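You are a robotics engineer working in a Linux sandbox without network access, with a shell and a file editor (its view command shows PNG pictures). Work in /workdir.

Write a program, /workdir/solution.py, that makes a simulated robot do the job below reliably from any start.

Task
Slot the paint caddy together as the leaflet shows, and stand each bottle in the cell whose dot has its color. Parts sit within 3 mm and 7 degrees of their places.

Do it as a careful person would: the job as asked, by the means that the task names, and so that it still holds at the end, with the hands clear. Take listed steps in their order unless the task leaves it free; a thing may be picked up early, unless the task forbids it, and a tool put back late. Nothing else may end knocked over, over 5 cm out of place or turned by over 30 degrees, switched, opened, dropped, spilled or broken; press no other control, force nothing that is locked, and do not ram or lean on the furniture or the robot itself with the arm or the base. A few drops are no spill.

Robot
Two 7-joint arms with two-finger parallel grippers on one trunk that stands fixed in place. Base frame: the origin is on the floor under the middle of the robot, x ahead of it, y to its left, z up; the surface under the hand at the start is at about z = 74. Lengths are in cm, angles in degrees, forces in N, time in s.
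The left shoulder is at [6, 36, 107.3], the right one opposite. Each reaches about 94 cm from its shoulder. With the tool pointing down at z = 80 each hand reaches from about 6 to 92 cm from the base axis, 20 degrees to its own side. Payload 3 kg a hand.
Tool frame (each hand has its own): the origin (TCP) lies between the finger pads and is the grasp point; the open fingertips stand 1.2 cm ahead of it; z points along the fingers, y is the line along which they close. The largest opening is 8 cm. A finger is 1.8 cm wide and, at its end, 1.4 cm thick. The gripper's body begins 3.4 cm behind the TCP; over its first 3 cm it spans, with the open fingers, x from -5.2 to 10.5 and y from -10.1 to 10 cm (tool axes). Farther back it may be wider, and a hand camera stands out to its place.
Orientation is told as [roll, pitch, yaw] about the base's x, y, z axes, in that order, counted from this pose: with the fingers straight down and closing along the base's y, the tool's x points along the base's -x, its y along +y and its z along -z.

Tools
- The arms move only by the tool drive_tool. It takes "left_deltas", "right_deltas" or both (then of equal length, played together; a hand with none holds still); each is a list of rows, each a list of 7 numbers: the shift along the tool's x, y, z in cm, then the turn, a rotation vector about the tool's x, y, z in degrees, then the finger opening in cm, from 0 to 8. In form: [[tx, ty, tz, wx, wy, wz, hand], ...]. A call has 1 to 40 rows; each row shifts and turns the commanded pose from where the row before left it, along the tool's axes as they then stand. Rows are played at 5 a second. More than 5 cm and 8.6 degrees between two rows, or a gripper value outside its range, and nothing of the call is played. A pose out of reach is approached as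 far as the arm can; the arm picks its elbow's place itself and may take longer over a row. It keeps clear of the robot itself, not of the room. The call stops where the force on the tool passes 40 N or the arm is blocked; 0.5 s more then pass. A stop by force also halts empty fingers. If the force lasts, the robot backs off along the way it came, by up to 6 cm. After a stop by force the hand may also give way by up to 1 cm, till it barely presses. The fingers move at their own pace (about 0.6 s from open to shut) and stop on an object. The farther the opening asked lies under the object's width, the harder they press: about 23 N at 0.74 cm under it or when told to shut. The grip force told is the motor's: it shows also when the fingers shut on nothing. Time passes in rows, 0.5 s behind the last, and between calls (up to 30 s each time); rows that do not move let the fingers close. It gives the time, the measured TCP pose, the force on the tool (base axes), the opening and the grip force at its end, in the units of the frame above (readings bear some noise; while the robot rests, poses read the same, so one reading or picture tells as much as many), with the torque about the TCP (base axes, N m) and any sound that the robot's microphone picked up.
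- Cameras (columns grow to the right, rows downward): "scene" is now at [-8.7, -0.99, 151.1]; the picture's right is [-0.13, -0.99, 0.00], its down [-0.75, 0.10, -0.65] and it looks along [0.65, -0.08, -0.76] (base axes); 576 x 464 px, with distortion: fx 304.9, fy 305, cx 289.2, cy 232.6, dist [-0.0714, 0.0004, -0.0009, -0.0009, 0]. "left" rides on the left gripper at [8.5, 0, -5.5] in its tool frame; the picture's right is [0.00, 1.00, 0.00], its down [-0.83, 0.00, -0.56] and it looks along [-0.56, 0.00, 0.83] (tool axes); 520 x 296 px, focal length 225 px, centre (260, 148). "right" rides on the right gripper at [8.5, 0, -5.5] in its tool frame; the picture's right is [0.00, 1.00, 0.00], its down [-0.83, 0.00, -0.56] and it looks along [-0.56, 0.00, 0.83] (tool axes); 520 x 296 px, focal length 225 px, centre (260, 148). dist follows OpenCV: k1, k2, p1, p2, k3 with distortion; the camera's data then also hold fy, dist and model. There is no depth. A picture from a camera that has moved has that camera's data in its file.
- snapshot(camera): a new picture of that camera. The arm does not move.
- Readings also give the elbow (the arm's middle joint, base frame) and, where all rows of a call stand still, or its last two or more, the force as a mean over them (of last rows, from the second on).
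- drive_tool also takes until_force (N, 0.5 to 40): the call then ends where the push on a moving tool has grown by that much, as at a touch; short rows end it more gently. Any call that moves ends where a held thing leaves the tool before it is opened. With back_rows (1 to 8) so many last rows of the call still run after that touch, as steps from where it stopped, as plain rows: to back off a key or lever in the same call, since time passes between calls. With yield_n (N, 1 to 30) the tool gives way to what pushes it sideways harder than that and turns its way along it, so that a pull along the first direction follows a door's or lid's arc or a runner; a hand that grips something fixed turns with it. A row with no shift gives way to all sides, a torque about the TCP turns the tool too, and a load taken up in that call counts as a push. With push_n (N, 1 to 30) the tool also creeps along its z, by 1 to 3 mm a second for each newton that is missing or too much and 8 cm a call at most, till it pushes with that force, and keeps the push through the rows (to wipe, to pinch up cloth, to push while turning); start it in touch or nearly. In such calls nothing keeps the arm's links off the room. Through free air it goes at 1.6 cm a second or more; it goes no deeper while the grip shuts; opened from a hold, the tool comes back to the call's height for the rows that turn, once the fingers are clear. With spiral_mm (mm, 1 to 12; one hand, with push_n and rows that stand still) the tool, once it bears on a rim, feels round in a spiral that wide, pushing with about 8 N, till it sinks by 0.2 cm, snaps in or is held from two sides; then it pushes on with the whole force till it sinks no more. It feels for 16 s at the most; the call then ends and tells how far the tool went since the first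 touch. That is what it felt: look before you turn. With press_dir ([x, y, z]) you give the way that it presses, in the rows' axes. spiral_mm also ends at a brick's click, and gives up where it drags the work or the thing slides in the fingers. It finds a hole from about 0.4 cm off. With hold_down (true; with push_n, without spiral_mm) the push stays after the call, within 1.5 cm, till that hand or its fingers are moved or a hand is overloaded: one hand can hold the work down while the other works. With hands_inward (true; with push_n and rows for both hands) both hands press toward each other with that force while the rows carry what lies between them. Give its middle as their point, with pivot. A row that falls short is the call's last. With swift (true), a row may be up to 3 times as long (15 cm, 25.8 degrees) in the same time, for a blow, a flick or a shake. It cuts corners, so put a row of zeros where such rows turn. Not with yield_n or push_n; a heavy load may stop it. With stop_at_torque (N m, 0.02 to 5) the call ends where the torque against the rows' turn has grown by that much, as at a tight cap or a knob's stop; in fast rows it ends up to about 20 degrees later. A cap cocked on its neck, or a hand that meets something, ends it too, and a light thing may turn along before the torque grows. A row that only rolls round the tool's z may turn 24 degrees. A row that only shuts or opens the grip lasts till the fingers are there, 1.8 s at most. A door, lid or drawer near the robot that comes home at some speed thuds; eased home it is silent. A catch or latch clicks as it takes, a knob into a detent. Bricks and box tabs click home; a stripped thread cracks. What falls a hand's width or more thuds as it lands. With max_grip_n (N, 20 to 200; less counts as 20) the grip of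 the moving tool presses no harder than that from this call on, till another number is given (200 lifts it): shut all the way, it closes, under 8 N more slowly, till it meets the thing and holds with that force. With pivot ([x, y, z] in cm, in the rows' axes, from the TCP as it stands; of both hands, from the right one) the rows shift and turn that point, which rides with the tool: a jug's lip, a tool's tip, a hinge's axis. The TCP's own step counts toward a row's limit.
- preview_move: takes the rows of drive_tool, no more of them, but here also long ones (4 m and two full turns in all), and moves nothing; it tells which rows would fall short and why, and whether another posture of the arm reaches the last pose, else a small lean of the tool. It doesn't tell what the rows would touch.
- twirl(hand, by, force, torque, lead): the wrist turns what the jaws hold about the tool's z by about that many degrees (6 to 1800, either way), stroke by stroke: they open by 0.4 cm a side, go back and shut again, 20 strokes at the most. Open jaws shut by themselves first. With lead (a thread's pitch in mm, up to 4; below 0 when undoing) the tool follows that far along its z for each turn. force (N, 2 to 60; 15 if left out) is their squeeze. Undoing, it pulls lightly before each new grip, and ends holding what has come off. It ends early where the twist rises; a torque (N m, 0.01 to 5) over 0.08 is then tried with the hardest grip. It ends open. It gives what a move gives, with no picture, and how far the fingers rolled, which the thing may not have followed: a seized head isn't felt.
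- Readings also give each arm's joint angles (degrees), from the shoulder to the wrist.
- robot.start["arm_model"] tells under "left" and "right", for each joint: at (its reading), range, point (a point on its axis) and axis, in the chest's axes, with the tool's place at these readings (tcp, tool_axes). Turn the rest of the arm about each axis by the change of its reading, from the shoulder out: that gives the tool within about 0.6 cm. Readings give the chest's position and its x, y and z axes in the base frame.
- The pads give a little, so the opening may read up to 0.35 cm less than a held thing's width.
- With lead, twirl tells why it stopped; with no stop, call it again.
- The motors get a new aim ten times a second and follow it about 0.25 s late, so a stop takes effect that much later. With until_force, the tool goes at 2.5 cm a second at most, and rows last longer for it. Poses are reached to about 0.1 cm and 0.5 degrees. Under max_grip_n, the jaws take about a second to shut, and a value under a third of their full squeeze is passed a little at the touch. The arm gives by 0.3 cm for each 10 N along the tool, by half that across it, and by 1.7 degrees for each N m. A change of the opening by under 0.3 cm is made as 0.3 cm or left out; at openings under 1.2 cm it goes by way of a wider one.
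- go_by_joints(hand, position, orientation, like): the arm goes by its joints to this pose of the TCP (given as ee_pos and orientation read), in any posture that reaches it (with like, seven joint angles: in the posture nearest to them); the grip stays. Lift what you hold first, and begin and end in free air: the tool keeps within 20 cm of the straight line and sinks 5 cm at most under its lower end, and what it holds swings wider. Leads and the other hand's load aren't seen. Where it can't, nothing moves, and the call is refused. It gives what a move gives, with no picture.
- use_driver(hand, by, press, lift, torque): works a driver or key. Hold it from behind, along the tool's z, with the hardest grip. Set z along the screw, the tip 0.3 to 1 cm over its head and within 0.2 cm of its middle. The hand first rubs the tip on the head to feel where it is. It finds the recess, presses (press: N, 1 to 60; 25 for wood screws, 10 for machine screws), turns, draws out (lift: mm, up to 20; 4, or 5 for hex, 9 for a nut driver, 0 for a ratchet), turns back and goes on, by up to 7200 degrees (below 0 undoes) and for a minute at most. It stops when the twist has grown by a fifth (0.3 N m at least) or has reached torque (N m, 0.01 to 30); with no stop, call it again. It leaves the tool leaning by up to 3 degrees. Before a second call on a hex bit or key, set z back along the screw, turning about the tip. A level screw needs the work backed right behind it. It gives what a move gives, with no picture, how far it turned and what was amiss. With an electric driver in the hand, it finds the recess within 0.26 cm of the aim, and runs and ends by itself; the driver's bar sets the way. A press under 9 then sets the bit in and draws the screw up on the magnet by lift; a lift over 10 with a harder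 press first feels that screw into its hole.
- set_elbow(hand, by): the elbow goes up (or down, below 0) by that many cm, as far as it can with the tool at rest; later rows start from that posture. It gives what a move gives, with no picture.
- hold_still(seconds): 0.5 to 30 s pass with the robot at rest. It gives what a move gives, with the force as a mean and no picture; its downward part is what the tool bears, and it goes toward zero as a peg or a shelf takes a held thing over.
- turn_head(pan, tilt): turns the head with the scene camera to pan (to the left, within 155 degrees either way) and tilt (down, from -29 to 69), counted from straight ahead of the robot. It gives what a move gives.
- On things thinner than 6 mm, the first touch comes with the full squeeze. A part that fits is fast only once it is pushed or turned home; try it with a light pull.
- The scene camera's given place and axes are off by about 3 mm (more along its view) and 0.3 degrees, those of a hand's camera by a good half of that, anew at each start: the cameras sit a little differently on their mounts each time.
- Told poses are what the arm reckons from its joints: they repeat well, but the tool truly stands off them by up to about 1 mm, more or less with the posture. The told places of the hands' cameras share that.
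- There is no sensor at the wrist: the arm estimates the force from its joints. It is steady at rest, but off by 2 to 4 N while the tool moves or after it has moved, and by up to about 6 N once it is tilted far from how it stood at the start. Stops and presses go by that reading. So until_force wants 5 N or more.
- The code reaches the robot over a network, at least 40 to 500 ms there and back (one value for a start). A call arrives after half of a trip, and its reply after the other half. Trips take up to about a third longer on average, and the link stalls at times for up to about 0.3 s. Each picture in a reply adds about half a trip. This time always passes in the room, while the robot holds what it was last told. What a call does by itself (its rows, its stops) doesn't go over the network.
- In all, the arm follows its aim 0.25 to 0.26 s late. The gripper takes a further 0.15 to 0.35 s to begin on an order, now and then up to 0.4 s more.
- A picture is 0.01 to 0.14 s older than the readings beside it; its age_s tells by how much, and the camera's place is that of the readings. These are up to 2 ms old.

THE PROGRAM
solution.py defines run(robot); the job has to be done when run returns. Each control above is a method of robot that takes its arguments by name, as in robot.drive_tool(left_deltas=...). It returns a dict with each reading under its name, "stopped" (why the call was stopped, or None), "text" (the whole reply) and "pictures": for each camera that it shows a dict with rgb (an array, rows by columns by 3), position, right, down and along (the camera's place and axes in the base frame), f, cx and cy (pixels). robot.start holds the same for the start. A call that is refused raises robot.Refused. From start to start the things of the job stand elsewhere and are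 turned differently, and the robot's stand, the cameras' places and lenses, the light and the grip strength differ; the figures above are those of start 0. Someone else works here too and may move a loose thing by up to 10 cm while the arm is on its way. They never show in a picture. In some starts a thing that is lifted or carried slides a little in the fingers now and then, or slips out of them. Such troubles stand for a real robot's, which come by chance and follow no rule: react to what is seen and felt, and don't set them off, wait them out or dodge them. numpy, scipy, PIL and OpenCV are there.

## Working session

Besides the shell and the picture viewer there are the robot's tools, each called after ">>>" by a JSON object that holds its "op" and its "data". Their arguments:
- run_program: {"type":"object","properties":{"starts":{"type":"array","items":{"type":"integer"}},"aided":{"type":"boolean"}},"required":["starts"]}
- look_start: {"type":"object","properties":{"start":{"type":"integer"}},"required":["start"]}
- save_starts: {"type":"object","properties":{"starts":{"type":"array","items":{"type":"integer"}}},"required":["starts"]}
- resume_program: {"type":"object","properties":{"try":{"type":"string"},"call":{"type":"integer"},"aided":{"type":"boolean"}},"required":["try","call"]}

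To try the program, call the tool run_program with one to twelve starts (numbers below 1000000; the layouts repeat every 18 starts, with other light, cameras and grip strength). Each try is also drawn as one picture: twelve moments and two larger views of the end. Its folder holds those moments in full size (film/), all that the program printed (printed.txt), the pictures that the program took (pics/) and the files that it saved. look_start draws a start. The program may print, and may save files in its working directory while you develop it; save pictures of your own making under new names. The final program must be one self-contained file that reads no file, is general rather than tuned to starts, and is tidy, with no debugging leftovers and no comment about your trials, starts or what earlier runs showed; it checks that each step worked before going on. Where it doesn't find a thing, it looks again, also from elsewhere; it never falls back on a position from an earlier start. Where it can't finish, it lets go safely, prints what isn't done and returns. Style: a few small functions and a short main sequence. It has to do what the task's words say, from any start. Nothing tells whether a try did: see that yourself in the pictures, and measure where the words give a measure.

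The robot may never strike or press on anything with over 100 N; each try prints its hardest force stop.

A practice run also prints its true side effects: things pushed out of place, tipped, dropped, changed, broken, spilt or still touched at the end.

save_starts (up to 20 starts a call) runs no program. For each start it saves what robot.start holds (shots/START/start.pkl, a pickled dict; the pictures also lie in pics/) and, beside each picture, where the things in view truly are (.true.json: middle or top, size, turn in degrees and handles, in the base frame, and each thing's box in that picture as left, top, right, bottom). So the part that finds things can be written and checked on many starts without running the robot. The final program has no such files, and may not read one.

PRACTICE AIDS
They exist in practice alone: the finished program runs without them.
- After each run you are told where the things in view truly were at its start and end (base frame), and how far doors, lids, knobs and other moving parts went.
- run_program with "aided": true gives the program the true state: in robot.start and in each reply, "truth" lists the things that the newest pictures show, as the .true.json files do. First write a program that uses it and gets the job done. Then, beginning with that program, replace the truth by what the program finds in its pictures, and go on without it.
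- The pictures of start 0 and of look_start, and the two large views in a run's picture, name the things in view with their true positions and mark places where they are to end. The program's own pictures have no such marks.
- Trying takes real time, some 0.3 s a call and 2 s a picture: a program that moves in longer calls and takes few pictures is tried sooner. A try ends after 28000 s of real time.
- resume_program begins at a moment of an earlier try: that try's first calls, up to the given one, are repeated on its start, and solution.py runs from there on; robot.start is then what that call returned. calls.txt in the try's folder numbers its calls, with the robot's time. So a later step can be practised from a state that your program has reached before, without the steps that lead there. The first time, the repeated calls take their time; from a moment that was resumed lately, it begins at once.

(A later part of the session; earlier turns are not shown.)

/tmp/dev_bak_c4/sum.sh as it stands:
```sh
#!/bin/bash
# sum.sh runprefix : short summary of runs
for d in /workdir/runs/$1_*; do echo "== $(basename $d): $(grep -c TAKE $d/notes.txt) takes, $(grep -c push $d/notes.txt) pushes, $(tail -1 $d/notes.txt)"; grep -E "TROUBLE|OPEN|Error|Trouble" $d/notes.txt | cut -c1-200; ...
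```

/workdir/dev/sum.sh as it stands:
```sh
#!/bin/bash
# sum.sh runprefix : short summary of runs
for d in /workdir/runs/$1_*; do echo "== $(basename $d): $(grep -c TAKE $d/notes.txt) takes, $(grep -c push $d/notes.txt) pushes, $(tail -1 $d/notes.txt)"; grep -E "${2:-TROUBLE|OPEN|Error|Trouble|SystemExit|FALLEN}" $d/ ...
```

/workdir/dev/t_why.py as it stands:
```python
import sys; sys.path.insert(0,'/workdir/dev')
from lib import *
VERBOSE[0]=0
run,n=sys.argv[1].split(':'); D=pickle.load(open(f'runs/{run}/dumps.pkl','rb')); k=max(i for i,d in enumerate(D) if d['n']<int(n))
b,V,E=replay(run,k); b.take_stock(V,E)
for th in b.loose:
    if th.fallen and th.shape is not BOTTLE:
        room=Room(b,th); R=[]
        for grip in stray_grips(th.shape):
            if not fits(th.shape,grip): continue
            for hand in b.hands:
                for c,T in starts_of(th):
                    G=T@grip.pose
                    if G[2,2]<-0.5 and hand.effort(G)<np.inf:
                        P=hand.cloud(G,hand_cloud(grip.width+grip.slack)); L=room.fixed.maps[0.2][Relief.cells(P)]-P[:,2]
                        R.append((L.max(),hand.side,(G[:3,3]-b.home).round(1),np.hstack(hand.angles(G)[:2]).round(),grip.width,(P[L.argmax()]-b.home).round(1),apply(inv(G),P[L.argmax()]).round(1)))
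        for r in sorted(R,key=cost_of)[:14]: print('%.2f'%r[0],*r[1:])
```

>>> {"op": "run_program", "data": {"starts": [120,121,122,123,124,125,126,127,128,129,130,131], "aided": true}}

```text
start 120: the program ran to its end; ended at 1303 s after 545 calls; force stops 0; side effects: none; picture: runs/025_start120/film.png
truly, at the start (base frame, cm): short caddy divider middle [56.7, 23.5, 77.7], turned 0.0 degrees; short caddy divider middle [71.7, 23.5, 77.7], turned 0.0 degrees; short caddy divider middle [56.7, 28.0, 77.7], turned 0.0 degrees; short caddy divider middle [71.7, 28.0, 77.7], turned 0.0 degrees; short caddy divider middle [56.7, 32.5, 77.7], turned 0.0 degrees; short caddy divider middle [71.7, 32.5, 77.7], turned 0.0 degrees; long caddy side middle [64.9, 37.0, 77.3], turned 0.0 degrees; long caddy side middle [64.9, 41.5, 77.3], turned 0.0 degrees; caddy handle panel middle [77.4, 2.0, 82.2], turned -90.0 degrees; sealed red acrylic bottle middle [51.3, 12.8, 79.9], turned 120.0 degrees; sealed orange acrylic bottle middle [52.7, -12.3, 79.9], turned 8.0 degrees; sealed yellow acrylic bottle middle [60.0, -28.0, 79.9], turned -33.0 degrees; sealed green acrylic bottle middle [52.7, -31.8, 79.9], turned 97.0 degrees; sealed teal acrylic bottle middle [68.9, -27.9, 79.9], turned 90.0 degrees; sealed blue acrylic bottle middle [86.4, -22.0, 75.7], turned 90.0 degrees; sealed purple acrylic bottle middle [74.6, -15.2, 79.9], turned -164.0 degrees
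truly, at the end (base frame, cm): short caddy divider middle [64.3, -1.6, 78.3], turned 0.0 degrees; short caddy divider middle [64.3, -6.0, 78.3], turned 0.0 degrees; short caddy divider middle [64.4, 7.2, 78.3], turned 0.0 degrees; short caddy divider middle [64.3, 2.8, 78.3], turned 0.0 degrees; short caddy divider middle [64.4, 16.0, 78.3], turned 0.0 degrees; short caddy divider middle [64.4, 11.6, 78.3], turned 180.0 degrees; long caddy side middle [68.8, 4.9, 78.7], turned -90.0 degrees; long caddy side middle [60.0, 5.0, 78.7], turned -90.0 degrees; caddy handle panel middle [64.3, 5.0, 83.6], turned -90.0 degrees; sealed red acrylic bottle middle [51.3, 12.8, 79.9], turned 120.0 degrees; sealed orange acrylic bottle middle [52.7, -12.3, 79.9], turned 8.0 degrees; sealed yellow acrylic bottle middle [60.0, -28.0, 79.9], turned -33.0 degrees; sealed green acrylic bottle middle [52.7, -31.8, 79.9], turned 97.0 degrees; sealed teal acrylic bottle middle [68.9, -27.9, 79.9], turned 90.0 degrees; sealed blue acrylic bottle middle [86.4, -22.0, 75.7], turned 90.0 degrees; sealed purple acrylic bottle middle [74.6, -15.2, 79.9], turned -164.0 degrees

start 121: the program ran to its end; ended at 525 s after 260 calls; force stops 0; side effects: none; picture: runs/025_start121/film.png
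truly, at the start (base frame, cm): short caddy divider middle [51.7, 23.5, 77.7], turned 0.0 degrees; short caddy divider middle [66.7, 23.5, 77.7], turned 0.0 degrees; short caddy divider middle [51.7, 28.0, 77.7], turned 0.0 degrees; short caddy divider middle [66.7, 28.0, 77.7], turned 0.0 degrees; short caddy divider middle [51.7, 32.5, 77.7], turned 0.0 degrees; short caddy divider middle [66.7, 32.5, 77.7], turned 0.0 degrees; long caddy side middle [59.9, 37.0, 77.3], turned 0.0 degrees; long caddy side middle [59.9, 41.5, 77.3], turned 0.0 degrees; caddy handle panel middle [72.4, 2.0, 82.2], turned -90.0 degrees; sealed red acrylic bottle middle [49.0, -4.0, 79.9], turned 89.0 degrees; sealed orange acrylic bottle middle [51.0, -19.3, 79.9], turned -6.0 degrees; sealed yellow acrylic bottle middle [68.9, -34.0, 79.9], turned -135.0 degrees; sealed green acrylic bottle middle [47.0, -30.1, 79.9], turned -151.0 degrees; sealed teal acrylic bottle middle [82.8, -26.8, 75.7], turned 88.0 degrees; sealed blue acrylic bottle middle [43.5, -10.1, 79.9], turned -84.0 degrees; sealed purple acrylic bottle middle [64.8, -27.8, 79.9], turned -41.0 degrees
truly, at the end (base frame, cm): short caddy divider middle [59.5, -6.0, 78.3], turned -180.0 degrees; short caddy divider middle [59.5, -1.6, 78.3], turned -180.0 degrees; short caddy divider middle [59.4, 7.2, 78.3], turned 0.0 degrees; short caddy divider middle [59.4, 2.8, 78.3], turned 0.0 degrees; short caddy divider middle [59.4, 11.6, 78.3], turned 0.0 degrees; short caddy divider middle [59.4, 16.0, 78.3], turned 0.0 degrees; long caddy side middle [63.9, 5.0, 78.7], turned 90.0 degrees; long caddy side middle [55.1, 4.9, 78.7], turned -90.0 degrees; caddy handle panel middle [59.5, 5.0, 83.6], turned -90.0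 degrees; sealed red acrylic bottle middle [49.0, -4.0, 79.9], turned 89.0 degrees; sealed orange acrylic bottle middle [51.0, -19.3, 79.9], turned -6.0 degrees; sealed yellow acrylic bottle middle [68.9, -34.0, 79.9], turned -135.0 degrees; sealed green acrylic bottle middle [47.0, -30.1, 79.9], turned -151.0 degrees; sealed teal acrylic bottle middle [82.8, -26.8, 75.7], turned 88.0 degrees; sealed blue acrylic bottle middle [43.5, -10.1, 79.9], turned -84.0 degrees; sealed purple acrylic bottle middle [64.8, -27.8, 79.9], turned -41.0 degrees

start 122: the program ran to its end; ended at 698 s after 334 calls; force stops 0; side effects: none; picture: runs/025_start122/film.png
truly, at the start (base frame, cm): short caddy divider middle [51.7, 28.5, 77.7], turned 0.0 degrees; short caddy divider middle [66.7, 28.5, 77.7], turned 0.0 degrees; short caddy divider middle [51.7, 33.0, 77.7], turned 0.0 degrees; short caddy divider middle [66.7, 33.0, 77.7], turned 0.0 degrees; short caddy divider middle [51.7, 37.5, 77.7], turned 0.0 degrees; short caddy divider middle [66.7, 37.5, 77.7], turned 0.0 degrees; long caddy side middle [59.9, 42.0, 77.3], turned 0.0 degrees; long caddy side middle [59.9, 46.5, 77.3], turned 0.0 degrees; caddy handle panel middle [72.4, 7.0, 82.2], turned -90.0 degrees; sealed red acrylic bottle middle [44.4, -2.9, 79.9], turned 168.0 degrees; sealed orange acrylic bottle middle [49.4, -9.0, 79.9], turned -86.0 degrees; sealed yellow acrylic bottle middle [62.2, -26.2, 79.9], turned 160.0 degrees; sealed green acrylic bottle middle [51.3, -24.1, 79.9], turned 178.0 degrees; sealed teal acrylic bottle middle [62.8, -17.3, 79.9], turned 72.0 degrees; sealed blue acrylic bottle middle [72.2, -10.9, 79.9], turned -17.0 degrees; sealed purple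 acrylic bottle middle [43.5, 6.0, 79.9], turned 117.0 degrees
truly, at the end (base frame, cm): short caddy divider middle [59.4, 3.4, 78.3], turned 0.0 degrees; short caddy divider middle [59.4, -1.0, 78.3], turned 0.0 degrees; short caddy divider middle [59.4, 12.2, 78.3], turned 0.0 degrees; short caddy divider middle [59.4, 7.8, 78.3], turned 0.0 degrees; short caddy divider middle [59.4, 16.6, 78.3], turned 0.0 degrees; short caddy divider middle [59.4, 21.0, 78.3], turned 0.0 degrees; long caddy side middle [63.8, 10.0, 78.7], turned -90.0 degrees; long caddy side middle [55.0, 10.0, 78.7], turned -90.0 degrees; caddy handle panel middle [59.4, 9.9, 83.6], turned 90.0 degrees; sealed red acrylic bottle middle [44.4, -2.9, 79.9], turned 168.0 degrees; sealed orange acrylic bottle middle [49.4, -9.0, 79.9], turned -86.0 degrees; sealed yellow acrylic bottle middle [62.2, -26.2, 79.9], turned 160.0 degrees; sealed green acrylic bottle middle [51.3, -24.1, 79.9], turned 178.0 degrees; sealed teal acrylic bottle middle [62.8, -17.3, 79.9], turned 72.0 degrees; sealed blue acrylic bottle middle [72.2, -10.9, 79.9], turned -17.0 degrees; sealed purple acrylic bottle middle [43.5, 6.0, 79.9], turned 117.0 degrees

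start 123: the program ran to its end; ended at 613 s after 298 calls; force stops 0; side effects: none; picture: runs/025_start123/film.png
truly, at the start (base frame, cm): short caddy divider middle [51.7, 18.5, 77.7], turned 0.0 degrees; short caddy divider middle [66.7, 18.5, 77.7], turned 0.0 degrees; short caddy divider middle [51.7, 23.0, 77.7], turned 0.0 degrees; short caddy divider middle [66.7, 23.0, 77.7], turned 0.0 degrees; short caddy divider middle [51.7, 27.5, 77.7], turned 0.0 degrees; short caddy divider middle [66.7, 27.5, 77.7], turned 0.0 degrees; long caddy side middle [59.9, 32.0, 77.3], turned 0.0 degrees; long caddy side middle [59.9, 36.5, 77.3], turned 0.0 degrees; caddy handle panel middle [72.4, -3.0, 82.2], turned -90.0 degrees; sealed red acrylic bottle middle [48.0, 5.1, 79.9], turned -162.0 degrees; sealed orange acrylic bottle middle [49.4, -19.0, 79.9], turned -86.0 degrees; sealed yellow acrylic bottle middle [64.0, -43.8, 79.0], turned 167.0 degrees; sealed green acrylic bottle middle [49.7, -37.6, 79.9], turned 30.0 degrees; sealed teal acrylic bottle middle [47.6, -25.3, 79.9], turned -64.0 degrees; sealed blue acrylic bottle middle [71.1, -19.5, 79.9], turned 76.0 degrees; sealed purple acrylic bottle middle [82.5, -30.8, 75.7], turned -88.0 degrees
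truly, at the end (base frame, cm): short caddy divider middle [59.5, -6.6, 78.3], turned -180.0 degrees; short caddy divider middle [59.5, -11.0, 78.3], turned 0.0 degrees; short caddy divider middle [59.5, 2.2, 78.3], turned 0.0 degrees; short caddy divider middle [59.5, -2.2, 78.3], turned 0.0 degrees; short caddy divider middle [59.5, 11.0, 78.3], turned 0.0 degrees; short caddy divider middle [59.5, 6.6, 78.3], turned -180.0 degrees; long caddy side middle [63.9, 0.1, 78.7], turned 90.0 degrees; long caddy side middle [55.1, 0.0, 78.7], turned -90.0 degrees; caddy handle panel middle [59.5, 0.0, 83.6], turned -90.0 degrees; sealed red acrylic bottle middle [48.0, 5.1, 79.9], turned -162.0 degrees; sealed orange acrylic bottle middle [49.4, -19.0, 79.9], turned -86.0 degrees; sealed yellow acrylic bottle middle [64.0, -43.8, 79.0], turned 167.0 degrees; sealed green acrylic bottle middle [49.7, -37.6, 79.9], turned 30.0 degrees; sealed teal acrylic bottle middle [47.6, -25.3, 79.9], turned -64.0 degrees; sealed blue acrylic bottle middle [71.1, -19.5, 79.9], turned 76.0 degrees; sealed purple acrylic bottle middle [82.5, -30.8, 75.7], turned -88.0 degrees

start 124: the program ran to its end; ended at 727 s after 355 calls; force stops 0; side effects: none; picture: runs/025_start124/film.png
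truly, at the start (base frame, cm): short caddy divider middle [46.7, 13.5, 77.7], turned 0.0 degrees; short caddy divider middle [61.7, 13.5, 77.7], turned 0.0 degrees; short caddy divider middle [46.7, 18.0, 77.7], turned 0.0 degrees; short caddy divider middle [61.7, 18.0, 77.7], turned 0.0 degrees; short caddy divider middle [46.7, 22.5, 77.7], turned 0.0 degrees; short caddy divider middle [61.7, 22.5, 77.7], turned 0.0 degrees; long caddy side middle [54.9, 27.0, 77.3], turned 0.0 degrees; long caddy side middle [54.9, 31.5, 77.3], turned 0.0 degrees; caddy handle panel middle [67.4, -8.0, 82.2], turned -90.0 degrees; sealed red acrylic bottle middle [39.4, -31.5, 79.9], turned 99.0 degrees; sealed orange acrylic bottle middle [43.7, -23.1, 79.9], turned -27.0 degrees; sealed yellow acrylic bottle middle [55.5, -40.5, 79.9], turned 180.0 degrees; sealed green acrylic bottle middle [47.1, -42.3, 79.9], turned 40.0 degrees; sealed teal acrylic bottle middle [64.9, -35.7, 79.9], turned 1.0 degrees; sealed blue acrylic bottle middle [65.4, -27.0, 79.9], turned -67.0 degrees; sealed purple acrylic bottle middle [40.0, -7.4, 79.9], turned -43.0 degrees
truly, at the end (base frame, cm): short caddy divider middle [54.5, -11.6, 78.3], turned 0.0 degrees; short caddy divider middle [54.5, -16.1, 78.3], turned -180.0 degrees; short caddy divider middle [54.5, -7.2, 78.3], turned 180.0 degrees; short caddy divider middle [54.4, -2.8, 78.3], turned 0.0 degrees; short caddy divider middle [54.4, 1.6, 78.3], turned 0.0 degrees; short caddy divider middle [54.4, 6.0, 78.3], turned 0.0 degrees; long caddy side middle [58.9, -5.0, 78.7], turned 90.0 degrees; long caddy side middle [50.1, -5.1, 78.7], turned 90.0 degrees; caddy handle panel middle [54.4, -5.0, 83.6], turned 90.0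 degrees; sealed red acrylic bottle middle [39.4, -31.5, 79.9], turned 99.0 degrees; sealed orange acrylic bottle middle [43.7, -23.1, 79.9], turned -27.0 degrees; sealed yellow acrylic bottle middle [55.5, -40.5, 79.9], turned 180.0 degrees; sealed green acrylic bottle middle [47.1, -42.3, 79.9], turned 40.0 degrees; sealed teal acrylic bottle middle [64.9, -35.7, 79.9], turned 1.0 degrees; sealed blue acrylic bottle middle [65.4, -27.0, 79.9], turned -67.0 degrees; sealed purple acrylic bottle middle [40.0, -7.4, 79.9], turned -43.0 degrees

start 125: the program ran to its end; ended at 696 s after 354 calls; force stops 0; side effects: none; picture: runs/025_start125/film.png
truly, at the start (base frame, cm): short caddy divider middle [51.7, 23.5, 77.7], turned 0.0 degrees; short caddy divider middle [66.7, 23.5, 77.7], turned 0.0 degrees; short caddy divider middle [51.7, 28.0, 77.7], turned 0.0 degrees; short caddy divider middle [66.7, 28.0, 77.7], turned 0.0 degrees; short caddy divider middle [51.7, 32.5, 77.7], turned 0.0 degrees; short caddy divider middle [66.7, 32.5, 77.7], turned 0.0 degrees; long caddy side middle [59.9, 37.0, 77.3], turned 0.0 degrees; long caddy side middle [59.9, 41.5, 77.3], turned 0.0 degrees; caddy handle panel middle [72.4, 2.0, 82.2], turned -90.0 degrees; sealed red acrylic bottle middle [44.4, -7.0, 79.9], turned 3.0 degrees; sealed orange acrylic bottle middle [47.6, -15.1, 79.9], turned 130.0 degrees; sealed yellow acrylic bottle middle [59.4, -33.8, 79.9], turned -153.0 degrees; sealed green acrylic bottle middle [70.6, -28.7, 79.9], turned -55.0 degrees; sealed teal acrylic bottle middle [69.5, -22.9, 79.9], turned -109.0 degrees; sealed blue acrylic bottle middle [45.5, 3.3, 79.9], turned 51.0 degrees; sealed purple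 acrylic bottle middle [63.4, -21.2, 79.9], turned -51.0 degrees
truly, at the end (base frame, cm): short caddy divider middle [59.5, -1.6, 78.3], turned 180.0 degrees; short caddy divider middle [59.5, -6.0, 78.3], turned 180.0 degrees; short caddy divider middle [59.5, 7.2, 78.3], turned 0.0 degrees; short caddy divider middle [59.5, 2.8, 78.3], turned 0.0 degrees; short caddy divider middle [59.4, 16.0, 78.3], turned 0.0 degrees; short caddy divider middle [59.4, 11.6, 78.3], turned 0.0 degrees; long caddy side middle [63.9, 5.0, 78.7], turned 90.0 degrees; long caddy side middle [55.1, 5.0, 78.7], turned -90.0 degrees; caddy handle panel middle [59.5, 5.0, 83.6], turned -90.0 degrees; sealed red acrylic bottle middle [44.4, -7.0, 79.9], turned 3.0 degrees; sealed orange acrylic bottle middle [47.6, -15.1, 79.9], turned 130.0 degrees; sealed yellow acrylic bottle middle [59.4, -33.8, 79.9], turned -153.0 degrees; sealed green acrylic bottle middle [70.6, -28.7, 79.9], turned -55.0 degrees; sealed teal acrylic bottle middle [69.5, -22.9, 79.9], turned -109.0 degrees; sealed blue acrylic bottle middle [45.5, 3.3, 79.9], turned 51.0 degrees; sealed purple acrylic bottle middle [63.4, -21.2, 79.9], turned -51.0 degrees

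start 126: the program ran to its end; ended at 699 s after 356 calls; force stops 0; side effects: none; picture: runs/025_start126/film.png
truly, at the start (base frame, cm): short caddy divider middle [46.7, 18.5, 77.7], turned 0.0 degrees; short caddy divider middle [61.7, 18.5, 77.7], turned 0.0 degrees; short caddy divider middle [46.7, 23.0, 77.7], turned 0.0 degrees; short caddy divider middle [61.7, 23.0, 77.7], turned 0.0 degrees; short caddy divider middle [46.7, 27.5, 77.7], turned 0.0 degrees; short caddy divider middle [61.7, 27.5, 77.7], turned 0.0 degrees; long caddy side middle [54.9, 32.0, 77.3], turned 0.0 degrees; long caddy side middle [54.9, 36.5, 77.3], turned 0.0 degrees; caddy handle panel middle [67.4, -3.0, 82.2], turned -90.0 degrees; sealed red acrylic bottle middle [42.7, -32.4, 79.9], turned 81.0 degrees; sealed orange acrylic bottle middle [44.4, -19.0, 79.9], turned -86.0 degrees; sealed yellow acrylic bottle middle [45.8, -46.2, 79.0], turned -1.0 degrees; sealed green acrylic bottle middle [62.1, -45.3, 79.0], turned -7.0 degrees; sealed teal acrylic bottle middle [38.3, -39.6, 79.9], turned 95.0 degrees; sealed blue acrylic bottle middle [77.8, -32.7, 75.7], turned -91.0 degrees; sealed purple acrylic bottle middle [64.3, -32.0, 79.9], turned 13.0 degrees
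truly, at the end (base frame, cm): short caddy divider middle [54.4, -6.6, 78.3], turned 0.0 degrees; short caddy divider middle [54.4, -11.0, 78.3], turned 0.0 degrees; short caddy divider middle [54.3, 2.2, 78.3], turned 1.0 degrees; short caddy divider middle [54.3, -2.2, 78.3], turned 1.0 degrees; short caddy divider middle [54.3, 11.0, 78.3], turned 0.0 degrees; short caddy divider middle [54.3, 6.6, 78.3], turned 1.0 degrees; long caddy side middle [58.8, 0.1, 78.7], turned 90.0 degrees; long caddy side middle [50.0, 0.0, 78.7], turned -90.0 degrees; caddy handle panel middle [54.4, 0.1, 83.6], turned -90.0 degrees; sealed red acrylic bottle middle [42.7, -32.4, 79.9], turned 81.0 degrees; sealed orange acrylic bottle middle [44.4, -19.0, 79.9], turned -86.0 degrees; sealed yellow acrylic bottle middle [45.8, -46.2, 79.0], turned -1.0 degrees; sealed green acrylic bottle middle [62.1, -45.3, 79.0], turned -7.0 degrees; sealed teal acrylic bottle middle [38.3, -39.6, 79.9], turned 95.0 degrees; sealed blue acrylic bottle middle [77.8, -32.7, 75.7], turned -91.0 degrees; sealed purple acrylic bottle middle [64.3, -32.0, 79.9], turned 13.0 degrees

start 127: the program ran to its end; ended at 1017 s after 465 calls; force stops 0; side effects: none; picture: runs/025_start127/film.png
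truly, at the start (base frame, cm): short caddy divider middle [61.7, 13.5, 77.7], turned 0.0 degrees; short caddy divider middle [76.7, 13.5, 77.7], turned 0.0 degrees; short caddy divider middle [61.7, 18.0, 77.7], turned 0.0 degrees; short caddy divider middle [76.7, 18.0, 77.7], turned 0.0 degrees; short caddy divider middle [61.7, 22.5, 77.7], turned 0.0 degrees; short caddy divider middle [76.7, 22.5, 77.7], turned 0.0 degrees; long caddy side middle [69.9, 27.0, 77.3], turned 0.0 degrees; long caddy side middle [69.9, 31.5, 77.3], turned 0.0 degrees; caddy handle panel middle [82.4, -8.0, 82.2], turned -90.0 degrees; sealed red acrylic bottle middle [63.1, -36.4, 79.9], turned -140.0 degrees; sealed orange acrylic bottle middle [59.4, -24.0, 79.9], turned -86.0 degrees; sealed yellow acrylic bottle middle [61.6, -51.6, 75.7], turned -179.0 degrees; sealed green acrylic bottle middle [55.6, -38.8, 79.9], turned -178.0 degrees; sealed teal acrylic bottle middle [53.1, -24.5, 79.9], turned 75.0 degrees; sealed blue acrylic bottle middle [83.8, -32.7, 79.9], turned -166.0 degrees; sealed purple acrylic bottle middle [84.1, -26.7, 79.9], turned 97.0 degrees
truly, at the end (base frame, cm): short caddy divider middle [69.4, -11.6, 78.3], turned 0.0 degrees; short caddy divider middle [69.4, -16.0, 78.3], turned 0.0 degrees; short caddy divider middle [69.4, -2.8, 78.3], turned 0.0 degrees; short caddy divider middle [69.4, -7.2, 78.3], turned 0.0 degrees; short caddy divider middle [69.3, 6.0, 78.3], turned 0.0 degrees; short caddy divider middle [69.3, 1.6, 78.3], turned 0.0 degrees; long caddy side middle [73.8, -5.0, 78.7], turned -90.0 degrees; long caddy side middle [65.0, -5.1, 78.7], turned -90.0 degrees; caddy handle panel middle [83.1, -6.8, 77.2], turned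 -89.0 degrees; sealed red acrylic bottle middle [63.1, -36.4, 79.9], turned -140.0 degrees; sealed orange acrylic bottle middle [59.4, -24.0, 79.9], turned -86.0 degrees; sealed yellow acrylic bottle middle [61.6, -51.6, 75.7], turned -179.0 degrees; sealed green acrylic bottle middle [55.6, -38.8, 79.9], turned -178.0 degrees; sealed teal acrylic bottle middle [53.1, -24.5, 79.9], turned 75.0 degrees; sealed blue acrylic bottle middle [83.8, -32.7, 79.9], turned -166.0 degrees; sealed purple acrylic bottle middle [84.1, -26.7, 79.9], turned 97.0 degrees
Not done: still to go into the caddy are {'handle': 1, 'bottle': 10}
The last troubles: no handle can be reached; no handle can be reached; no handle can be reached

start 128: the program ran to its end; ended at 804 s after 401 calls; force stops 0; side effects: none; picture: runs/025_start128/film.png
truly, at the start (base frame, cm): short caddy divider middle [51.7, 13.5, 77.7], turned 0.0 degrees; short caddy divider middle [66.7, 13.5, 77.7], turned 0.0 degrees; short caddy divider middle [51.7, 18.0, 77.7], turned 0.0 degrees; short caddy divider middle [66.7, 18.0, 77.7], turned 0.0 degrees; short caddy divider middle [51.7, 22.5, 77.7], turned 0.0 degrees; short caddy divider middle [66.7, 22.5, 77.7], turned 0.0 degrees; long caddy side middle [59.9, 27.0, 77.3], turned 0.0 degrees; long caddy side middle [59.9, 31.5, 77.3], turned 0.0 degrees; caddy handle panel middle [72.4, -8.0, 82.2], turned -90.0 degrees; sealed red acrylic bottle middle [43.2, -3.7, 79.9], turned 123.0 degrees; sealed orange acrylic bottle middle [53.2, -23.9, 79.9], turned 124.0 degrees; sealed yellow acrylic bottle middle [58.0, -52.4, 79.0], turned 38.0 degrees; sealed green acrylic bottle middle [62.0, -52.6, 75.7], turned 180.0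 degrees; sealed teal acrylic bottle middle [81.1, -33.6, 75.7], turned 90.0 degrees; sealed blue acrylic bottle middle [48.5, -10.9, 79.9], turned 11.0 degrees; sealed purple acrylic bottle middle [47.6, -31.2, 79.9], turned 85.0 degrees
truly, at the end (base frame, cm): short caddy divider middle [59.5, -11.6, 78.3], turned 180.0 degrees; short caddy divider middle [59.5, -16.0, 78.3], turned -180.0 degrees; short caddy divider middle [59.4, -2.8, 78.3], turned -180.0 degrees; short caddy divider middle [59.4, -7.2, 78.3], turned -180.0 degrees; short caddy divider middle [59.4, 6.0, 78.3], turned 0.0 degrees; short caddy divider middle [59.4, 1.6, 78.3], turned 0.0 degrees; long caddy side middle [63.9, -5.0, 78.7], turned 90.0 degrees; long caddy side middle [55.0, -5.0, 78.7], turned -90.0 degrees; caddy handle panel middle [74.1, -6.8, 77.5], turned -92.0 degrees; sealed red acrylic bottle middle [43.2, -3.7, 79.9], turned 123.0 degrees; sealed orange acrylic bottle middle [53.2, -23.9, 79.9], turned 124.0 degrees; sealed yellow acrylic bottle middle [58.0, -52.4, 79.0], turned 38.0 degrees; sealed green acrylic bottle middle [62.0, -52.6, 75.7], turned 180.0 degrees; sealed teal acrylic bottle middle [81.1, -33.6, 75.7], turned 90.0 degrees; sealed blue acrylic bottle middle [48.5, -10.9, 79.9], turned 11.0 degrees; sealed purple acrylic bottle middle [47.6, -31.2, 79.9], turned 85.0 degrees
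Not done: still to go into the caddy are {'handle': 1, 'bottle': 10}
The last troubles: no handle can be reached; no handle can be reached; no handle can be reached

start 129: the program ran to its end; ended at 694 s after 333 calls; force stops 0; side effects: none; picture: runs/025_start129/film.png
truly, at the start (base frame, cm): short caddy divider middle [61.7, 8.5, 77.7], turned 0.0 degrees; short caddy divider middle [76.7, 8.5, 77.7], turned 0.0 degrees; short caddy divider middle [61.7, 13.0, 77.7], turned 0.0 degrees; short caddy divider middle [76.7, 13.0, 77.7], turned 0.0 degrees; short caddy divider middle [61.7, 17.5, 77.7], turned 0.0 degrees; short caddy divider middle [76.7, 17.5, 77.7], turned 0.0 degrees; long caddy side middle [69.9, 22.0, 77.3], turned 0.0 degrees; long caddy side middle [69.9, 26.5, 77.3], turned 0.0 degrees; caddy handle panel middle [82.4, -13.0, 82.2], turned -90.0 degrees; sealed red acrylic bottle middle [55.9, -28.8, 79.9], turned -66.0 degrees; sealed orange acrylic bottle middle [58.4, -22.5, 79.9], turned 30.0 degrees; sealed yellow acrylic bottle middle [81.5, -45.6, 79.9], turned -132.0 degrees; sealed green acrylic bottle middle [68.3, -54.1, 79.0], turned -95.0 degrees; sealed teal acrylic bottle middle [80.4, -39.2, 79.9], turned -96.0 degrees; sealed blue acrylic bottle middle [80.9, -30.6, 79.9], turned 52.0 degrees; sealed purple acrylic bottle middle [72.9, -40.3, 79.9], turned 29.0 degrees
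truly, at the end (base frame, cm): short caddy divider middle [69.3, -16.6, 78.3], turned -180.0 degrees; short caddy divider middle [69.3, -21.0, 78.3], turned -180.0 degrees; short caddy divider middle [69.3, -7.8, 78.3], turned 0.0 degrees; short caddy divider middle [69.3, -12.2, 78.3], turned 0.0 degrees; short caddy divider middle [69.3, -3.4, 78.3], turned 0.0 degrees; short caddy divider middle [69.3, 1.0, 78.3], turned 0.0 degrees; long caddy side middle [73.7, -10.0, 78.7], turned -90.0 degrees; long caddy side middle [64.9, -10.1, 78.7], turned -90.0 degrees; caddy handle panel middle [82.6, -10.5, 77.2], turned -90.0 degrees; sealed red acrylic bottle middle [55.9, -28.8, 79.9], turned -66.0 degrees; sealed orange acrylic bottle middle [58.4, -22.5, 79.9], turned 30.0 degrees; sealed yellow acrylic bottle middle [81.5, -45.6, 79.9], turned -132.0 degrees; sealed green acrylic bottle middle [68.3, -54.1, 79.0], turned -95.0 degrees; sealed teal acrylic bottle middle [80.4, -39.2, 79.9], turned -96.0 degrees; sealed blue acrylic bottle middle [80.9, -30.6, 79.9], turned 52.0 degrees; sealed purple acrylic bottle middle [72.9, -40.3, 79.9], turned 29.0 degrees
Not done: still to go into the caddy are {'handle': 1, 'bottle': 10}
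The last troubles: no handle can be reached; no handle can be reached; no handle can be reached

start 130: the program ran to its end; ended at 747 s after 365 calls; force stops 0; side effects: none; picture: runs/025_start130/film.png
truly, at the start (base frame, cm): short caddy divider middle [61.7, 18.5, 77.7], turned 0.0 degrees; short caddy divider middle [76.7, 18.5, 77.7], turned 0.0 degrees; short caddy divider middle [61.7, 23.0, 77.7], turned 0.0 degrees; short caddy divider middle [76.7, 23.0, 77.7], turned 0.0 degrees; short caddy divider middle [61.7, 27.5, 77.7], turned 0.0 degrees; short caddy divider middle [76.7, 27.5, 77.7], turned 0.0 degrees; long caddy side middle [69.9, 32.0, 77.3], turned 0.0 degrees; long caddy side middle [69.9, 36.5, 77.3], turned 0.0 degrees; caddy handle panel middle [82.4, -3.0, 82.2], turned -90.0 degrees; sealed red acrylic bottle middle [54.2, -7.4, 79.9], turned 157.0 degrees; sealed orange acrylic bottle middle [57.7, -13.0, 79.9], turned -165.0 degrees; sealed yellow acrylic bottle middle [65.3, -39.5, 79.9], turned -160.0 degrees; sealed green acrylic bottle middle [75.7, -35.1, 79.9], turned -114.0 degrees; sealed teal acrylic bottle middle [78.3, -27.5, 79.9], turned 80.0 degrees; sealed blue acrylic bottle middle [84.3, -21.5, 79.9], turned 73.0 degrees; sealed purple acrylic bottle middle [92.2, -31.1, 75.7], turned -87.0 degrees
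truly, at the end (base frame, cm): short caddy divider middle [69.5, -6.7, 78.3], turned 0.0 degrees; short caddy divider middle [69.5, -11.1, 78.3], turned 0.0 degrees; short caddy divider middle [69.4, 2.1, 78.3], turned 0.0 degrees; short caddy divider middle [69.4, -2.3, 78.3], turned 0.0 degrees; short caddy divider middle [69.4, 6.5, 78.3], turned 0.0 degrees; short caddy divider middle [69.4, 10.9, 78.3], turned 0.0 degrees; long caddy side middle [73.8, -0.1, 78.7], turned -90.0 degrees; long caddy side middle [65.0, -0.1, 78.7], turned -90.0 degrees; caddy handle panel middle [69.5, -0.1, 83.6], turned -90.0 degrees; sealed red acrylic bottle middle [54.2, -7.4, 79.9], turned 157.0 degrees; sealed orange acrylic bottle middle [57.7, -13.0, 79.9], turned -165.0 degrees; sealed yellow acrylic bottle middle [65.3, -39.5, 79.9], turned -160.0 degrees; sealed green acrylic bottle middle [75.7, -35.1, 79.9], turned -114.0 degrees; sealed teal acrylic bottle middle [78.3, -27.5, 79.9], turned 80.0 degrees; sealed blue acrylic bottle middle [84.3, -21.5, 79.9], turned 73.0 degrees; sealed purple acrylic bottle middle [92.2, -31.1, 75.7], turned -87.0 degrees

start 131: the program ran to its end; ended at 802 s after 378 calls; force stops 0; side effects: none; picture: runs/025_start131/film.png
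truly, at the start (base frame, cm): short caddy divider middle [51.7, 18.5, 77.7], turned 0.0 degrees; short caddy divider middle [66.7, 18.5, 77.7], turned 0.0 degrees; short caddy divider middle [51.7, 23.0, 77.7], turned 0.0 degrees; short caddy divider middle [66.7, 23.0, 77.7], turned 0.0 degrees; short caddy divider middle [51.7, 27.5, 77.7], turned 0.0 degrees; short caddy divider middle [66.7, 27.5, 77.7], turned 0.0 degrees; long caddy side middle [59.9, 32.0, 77.3], turned 0.0 degrees; long caddy side middle [59.9, 36.5, 77.3], turned 0.0 degrees; caddy handle panel middle [72.4, -3.0, 82.2], turned -90.0 degrees; sealed red acrylic bottle middle [45.5, -25.4, 79.9], turned -124.0 degrees; sealed orange acrylic bottle middle [49.4, -19.0, 79.9], turned -86.0 degrees; sealed yellow acrylic bottle middle [59.1, -47.0, 75.7], turned 0.0 degrees; sealed green acrylic bottle middle [46.1, -34.9, 79.9], turned 113.0 degrees; sealed teal acrylic bottle middle [63.7, -27.2, 79.9], turned 139.0 degrees; sealed blue acrylic bottle middle [47.2, -10.2, 79.9], turned -174.0 degrees; sealed purple acrylic bottle middle [70.2, -22.6, 79.9], turned 138.0 degrees
truly, at the end (base frame, cm): short caddy divider middle [59.4, -6.6, 78.3], turned -180.0 degrees; short caddy divider middle [59.4, -11.0, 78.3], turned 0.0 degrees; short caddy divider middle [59.4, 2.2, 78.3], turned 0.0 degrees; short caddy divider middle [59.4, -2.2, 78.3], turned 0.0 degrees; short caddy divider middle [59.4, 11.0, 78.3], turned 0.0 degrees; short caddy divider middle [59.4, 6.6, 78.3], turned 0.0 degrees; long caddy side middle [63.9, 0.0, 78.7], turned 90.0 degrees; long caddy side middle [55.0, 0.1, 78.7], turned -90.0 degrees; caddy handle panel middle [59.5, 0.1, 83.6], turned -90.0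 degrees; sealed red acrylic bottle middle [45.5, -25.4, 79.9], turned -124.0 degrees; sealed orange acrylic bottle middle [49.4, -19.0, 79.9], turned -86.0 degrees; sealed yellow acrylic bottle middle [59.1, -47.0, 75.7], turned 0.0 degrees; sealed green acrylic bottle middle [46.1, -34.9, 79.9], turned 113.0 degrees; sealed teal acrylic bottle middle [63.7, -27.2, 79.9], turned 139.0 degrees; sealed blue acrylic bottle middle [53.3, -29.9, 79.9], turned 156.0 degrees; sealed purple acrylic bottle middle [70.2, -22.6, 79.9], turned 138.0 degrees
```

```bash
cd /workdir; bash dev/sum.sh 025 "TROUBLE|OPEN|Error|FALLEN|FORCED|DRAG|CLEAR|dragged|HANDLE IN" 170 | grep -v "handle slipped"
```

```text
== 025_start120: 15 takes, 9 pushes, [545 1302] wall 974 cpu 124
[215 510] FORCED DROP 0.7268557319230886 [64.42, 9.39, 97.44]
[250 588] TAKE handle FALLEN [ 3.08 -0.67 12.16] left cost 5.0 grip [  0.   0.  14.   0. -12.   0.] 0.6 pick [-12.   0.   0. -90.] put [-12.  -0.   0. -90.] 74.9
[266 652] TROUBLE something is in the way where the handle should stand
[306 738] TAKE handle FALLEN [ 3.17 -0.47 12.12] left cost 5.1 grip [  0.   0.  14.   0. -24.   0.] 0.6 pick [-24.   0.   0. -90.] put [-24.  -0.   0. -90.] 74.9
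[322 779] TROUBLE something is in the way where the handle should stand
[362 865] TAKE handle FALLEN [3.18 0.   9.69] left cost 5.5 grip [-4.  0. 14.  0. -0.  0.] 0.6 pick [  0.   0.  -0. -90.] put [ -0.  -0.   0. -90.] 74.9
[382 932] TROUBLE something is in the way where the handle should stand
[422 1018] TAKE handle FALLEN [ 3.24 -0.07  9.65] left cost 5.6 grip [ -4.   0.  14.   0. -24.   0.] 0.6 pick [-24.   0.   0. -90.] put [-24.  -0.   0. -90.] 74.9
[439 1061] TROUBLE something is in the way where the handle should stand
[479 1146] TAKE handle FALLEN [ 3.29 -0.04  9.67] right cost 5.8 grip [ -4.   0.  14.   0. -12.   0.] 0.6 pick [12.  0. -0. 90.] put [12.  0. -0. 90.] 74.9
[545 1302] HANDLE IN
    note('HANDLE IN'); raise SystemExit('done')
== 025_start121: 9 takes, 9 pushes, [260 525] wall 593 cpu 72
[226 458] FORCED DROP 0.9751531222242127 [59.45, 5.08, 97.51]
[260 525] HANDLE IN
    note('HANDLE IN'); raise SystemExit('done')
== 025_start122: 12 takes, 9 pushes, [334 698] wall 673 cpu 87
[217 420] FORCED DROP 15 [59.32, 10.11, 97.43]
[252 487] TAKE handle FALLEN [-5.01 -0.68  5.16] left cost 6.3 grip [ 11.   1.   2. -90.  -0.   0.] 4.8 pick [  0.   0.  -0. -90.] put [-46.  14.   0.  32.] 87.5
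[334 698] HANDLE IN
    note('HANDLE IN'); raise SystemExit('done')
== 025_start123: 11 takes, 9 pushes, [298 613] wall 591 cpu 61
[246 498] FORCED DROP 9 [63.73, -0.95, 97.51]
[298 613] HANDLE IN
    note('HANDLE IN'); raise SystemExit('done')
== 025_start124: 12 takes, 9 pushes, [355 727] wall 693 cpu 86
[243 464] FORCED DROP 14 [54.33, -4.86, 97.51]
[276 528] TAKE handle FALLEN [-3.57 -1.01  5.14] left cost 6.5 grip [ 11.   1.   2. -90.  -0.   0.] 4.8 pick [  0.  -0.   0. -89.] put [-46.  14.   0.  32.] 87.5
[355 727] HANDLE IN
    note('HANDLE IN'); raise SystemExit('done')
== 025_start125: 12 takes, 9 pushes, [354 696] wall 658 cpu 77
[236 442] FORCED DROP 3 [68.96, 2.84, 97.43]
[271 502] TAKE handle FALLEN [ 6.99 -2.85  4.39] left cost 5.7 grip [ -2.   0.  14. -89. -19.  19.] 1.5999999999999996 pick [-25.  29.   0. -83.] put [-48.  14.   0.  -3.
[354 696] HANDLE IN
    note('HANDLE IN'); raise SystemExit('done')
== 025_start126: 11 takes, 9 pushes, [356 699] wall 637 cpu 96
[97 204] TROUBLE the divider slipped out of the fingers
[130 258] TAKE divider FALLEN [ 7.01 18.95  0.33] left cost 5.1 grip [  5.   1.   3. -90.  -0.   0.] 5.6 pick [ 1. -0.  0.  0.] put [-46.  14.   0.  20.] 87.0
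[323 632] FORCED DROP 0.9570738581885543 [54.38, 0.06, 97.47]
[356 699] HANDLE IN
    note('HANDLE IN'); raise SystemExit('done')
== 025_start127: 13 takes, 8 pushes, [465 1016] wall 779 cpu 145
[159 364] TROUBLE the divider slipped out of the fingers
[192 423] TAKE divider FALLEN [3.09 8.65 2.81] left cost 3.6 grip [ 0.  0.  5.  0. -0.  0.] 0.6 pick [-0. -0.  0.  0.] put [-0. -0.  0. -0.] 74.9
[356 768] FORCED DROP 9 [73.77, -10.41, 97.44]
[390 838] TROUBLE no handle can be reached
[424 928] TROUBLE no handle can be reached
[458 998] TROUBLE no handle can be reached
[465 1016] OPEN 11
== 025_start128: 10 takes, 9 pushes, [401 804] wall 716 cpu 100
[295 583] FORCED DROP 0.47088775971604857 [63.73, -6.02, 97.46]
[328 646] TROUBLE no handle can be reached
[360 726] TROUBLE no handle can be reached
[394 788] TROUBLE no handle can be reached
[401 804] OPEN 11
== 025_start129: 9 takes, 8 pushes, [333 694] wall 636 cpu 84
[225 454] FORCED DROP 0.7657371366277297 [69.22, -14.57, 97.55]
[258 522] TROUBLE no handle can be reached
[292 609] TROUBLE no handle can be reached
[326 675] TROUBLE no handle can be reached
[333 694] OPEN 11
== 025_start130: 12 takes, 9 pushes, [365 747] wall 694 cpu 91
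[262 522] FORCED DROP 3 [78.85, -6.83, 97.44]
[296 590] TAKE handle FALLEN [12.24 -2.97  7.85] right cost 10.2 grip [ -4.   0.  14.   0. -36.   0.] 0.6 pick [36. -0.  0. 90.] put [36. -0.  0. 90.] 74.9
[365 747] HANDLE IN
    note('HANDLE IN'); raise SystemExit('done')
== 025_start131: 13 takes, 9 pushes, [378 801] wall 755 cpu 126
[280 576] FORCED DROP 0.6746132737562547 [59.25, 0.08, 97.45]
[314 645] TAKE handle FALLEN [ 4.04 -0.98 12.21] right cost 3.6 grip [  0.   0.  14.   0. -12.   0.] 0.6 pick [12. -0.  0. 90.] put [12.  0. -0. 90.] 74.9
[378 801] HANDLE IN
    note('HANDLE IN'); raise SystemExit('done')
```

```bash
cd /workdir; for a in 025_start127:391 025_start128:329 025_start129:259; do echo $a; python3 dev/t_why.py $a | head -7; done; sed -n '/FORCED DROP/,/^\[306/p' runs/025_start120/notes.txt | cut -c1-190 | grep -v "accept\|paints\|loose\|find_caddy"
```

```text
025_start127:391
3.85 right [  9.1 -13.1   1.8] [-0. 12.  0. 90.] 4.8 [  4.7 -12.3   1.5] [-0.9  4.3  1.2]
4.04 right [  9.1 -13.1   2.1] [-0.  6.  0. 90.] 4.8 [  4.7 -12.3   1.3] [-0.9  4.3  1.2]
4.12 left [8.8 9.7 2.4] [  0.  -0.   0. -90.] 4.8 [4.6 8.7 1.2] [-0.9 -4.2  1.2]
4.24 right [  9.  -13.1   2.4] [ 0. -0.  0. 90.] 4.8 [  4.7 -12.3   1.2] [-0.9  4.2  1.2]
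4.59 right [  9.  -13.4   1.4] [ 48.   0.  -0. -89.] 4.8 [  4.2 -12.5   0.7] [ 0.2 -4.8  1.2]
4.59 right [  9.  -13.4   1.4] [48.  0. -0. 91.] 4.8 [  4.2 -12.5   0.7] [-0.2  4.8  1.2]
4.70 right [  9.  -13.3   1.5] [24.  0. -0. 90.] 4.8 [  4.2 -12.4   0.6] [-0.5  4.8  1.2]
025_start128:329
2.10 left [21.1 -0.1  3. ] [ -1. -24.   0. -92.] 1.5999999999999996 [28.8 -1.6 10.2] [-1.2 10.  -3.4]
2.10 right [21.1 -0.1  3. ] [ -1. -24.   0.  88.] 1.5999999999999996 [28.8 -1.6 10.2] [  1.2 -10.   -3.4]
2.11 left [21.  -2.1  3. ] [ -1. -24.   0. -92.] 1.5999999999999996 [28.7 -4.2 10.2] [-1.8 10.  -3.4]
2.11 right [21.  -2.1  3. ] [ -1. -24.   0.  88.] 1.5999999999999996 [28.7 -4.2 10.2] [  1.8 -10.   -3.4]
2.11 left [21.  -2.1  3. ] [ -1. -24.   0. -92.] 1.5999999999999996 [28.7 -4.2 10.2] [-1.8 10.  -3.4]
2.11 right [21.  -2.1  3. ] [ -1. -24.   0.  88.] 1.5999999999999996 [28.7 -4.2 10.2] [  1.8 -10.   -3.4]
2.18 right [  9.7 -13.1   1.3] [ 1. 12. -0. 88.] 4.8 [  5.  -12.3   2.9] [-0.6  4.9 -0.6]
025_start129:259
3.94 right [  8.5 -12.1   1.6] [ -0.  12.   0. -90.] 4.8 [  5.5 -11.2   1. ] [ 0.9 -2.8  1.2]
3.94 right [  8.5 -12.1   1.6] [-0. 12.  0. 90.] 4.8 [  5.5 -11.2   1. ] [-0.9  2.9  1.2]
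3.99 right [  8.5 -12.1   1.9] [ -0.   6.   0. -90.] 4.8 [  5.5 -11.2   1. ] [ 0.9 -2.8  1.2]
3.99 right [  8.5 -12.1   1.9] [-0.  6.  0. 90.] 4.8 [  5.5 -11.2   1. ] [-0.9  2.9  1.2]
4.04 right [  8.4 -12.1   2.1] [ -0.   0.   0. -90.] 4.8 [  5.5 -11.2   0.9] [ 0.9 -2.8  1.2]
4.04 right [  8.4 -12.1   2.1] [-0.  0.  0. 90.] 4.8 [  5.5 -11.2   0.9] [-0.9  2.8  1.2]
4.73 right [  8.3 -12.1   1.9] [ -0.  -6.   0. -90.] 4.8 [  4.2 -11.2   0.3] [ 0.9 -4.3  1.2]
[215 510] FORCED DROP 0.7268557319230886 [64.42, 9.39, 97.44]
[215 515] TROUBLE the handle slipped out of the fingers
[250 588]   found handle 0.65 [ 2.85 -0.43 12.57] [0. 0. 1.] [-1.  0.  0.] err [-0.02  0.14  0.08] tilt 0
[250 588]   caddy [ 0.01 -0.01  0.01  0.14  0.04 -0.02] 0.69 n 9767
[250 588] seats 0.60 0.56 0.58 0.56 0.55 0.61 0.49 0.73
[250 588] TAKE handle FALLEN [ 3.08 -0.67 12.16] left cost 5.0 grip [  0.   0.  14.   0. -12.   0.] 0.6 pick [-12.   0.   0. -90.] put [-12.  -0.   0. -90.] 74.9
[256 631]   seen [ 0.06  0.08 -0.02  0.2  -0.61 -0.13] 0.75 err [-0.07  0.13  0.06] tilt 0
[260 638]   grip [ 0.28 -0.1  -0.14 -0.52  0.18 -0.02] 0.57 err [-0.12 -0.22 -0.08] tilt 0
[263 645]   track [0.08 0.  ] [-0.    0.02 -0.01  0.03 -0.25 -0.03] 0.57 0.65 err [-0.17 -0.24 -0.1 ] tilt 1
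[265 650]   down 0 True left 1.86
[266 652] TROUBLE something is in the way where the handle should stand
[271 662]   track [0. 0.] [-0.01  0.01 -0.01 -0.   -0.14 -0.03] 0.58 0.69 err [-0.11 -0.28 -0.02] tilt 1
[273 667]   down 0 False left -0.50
```

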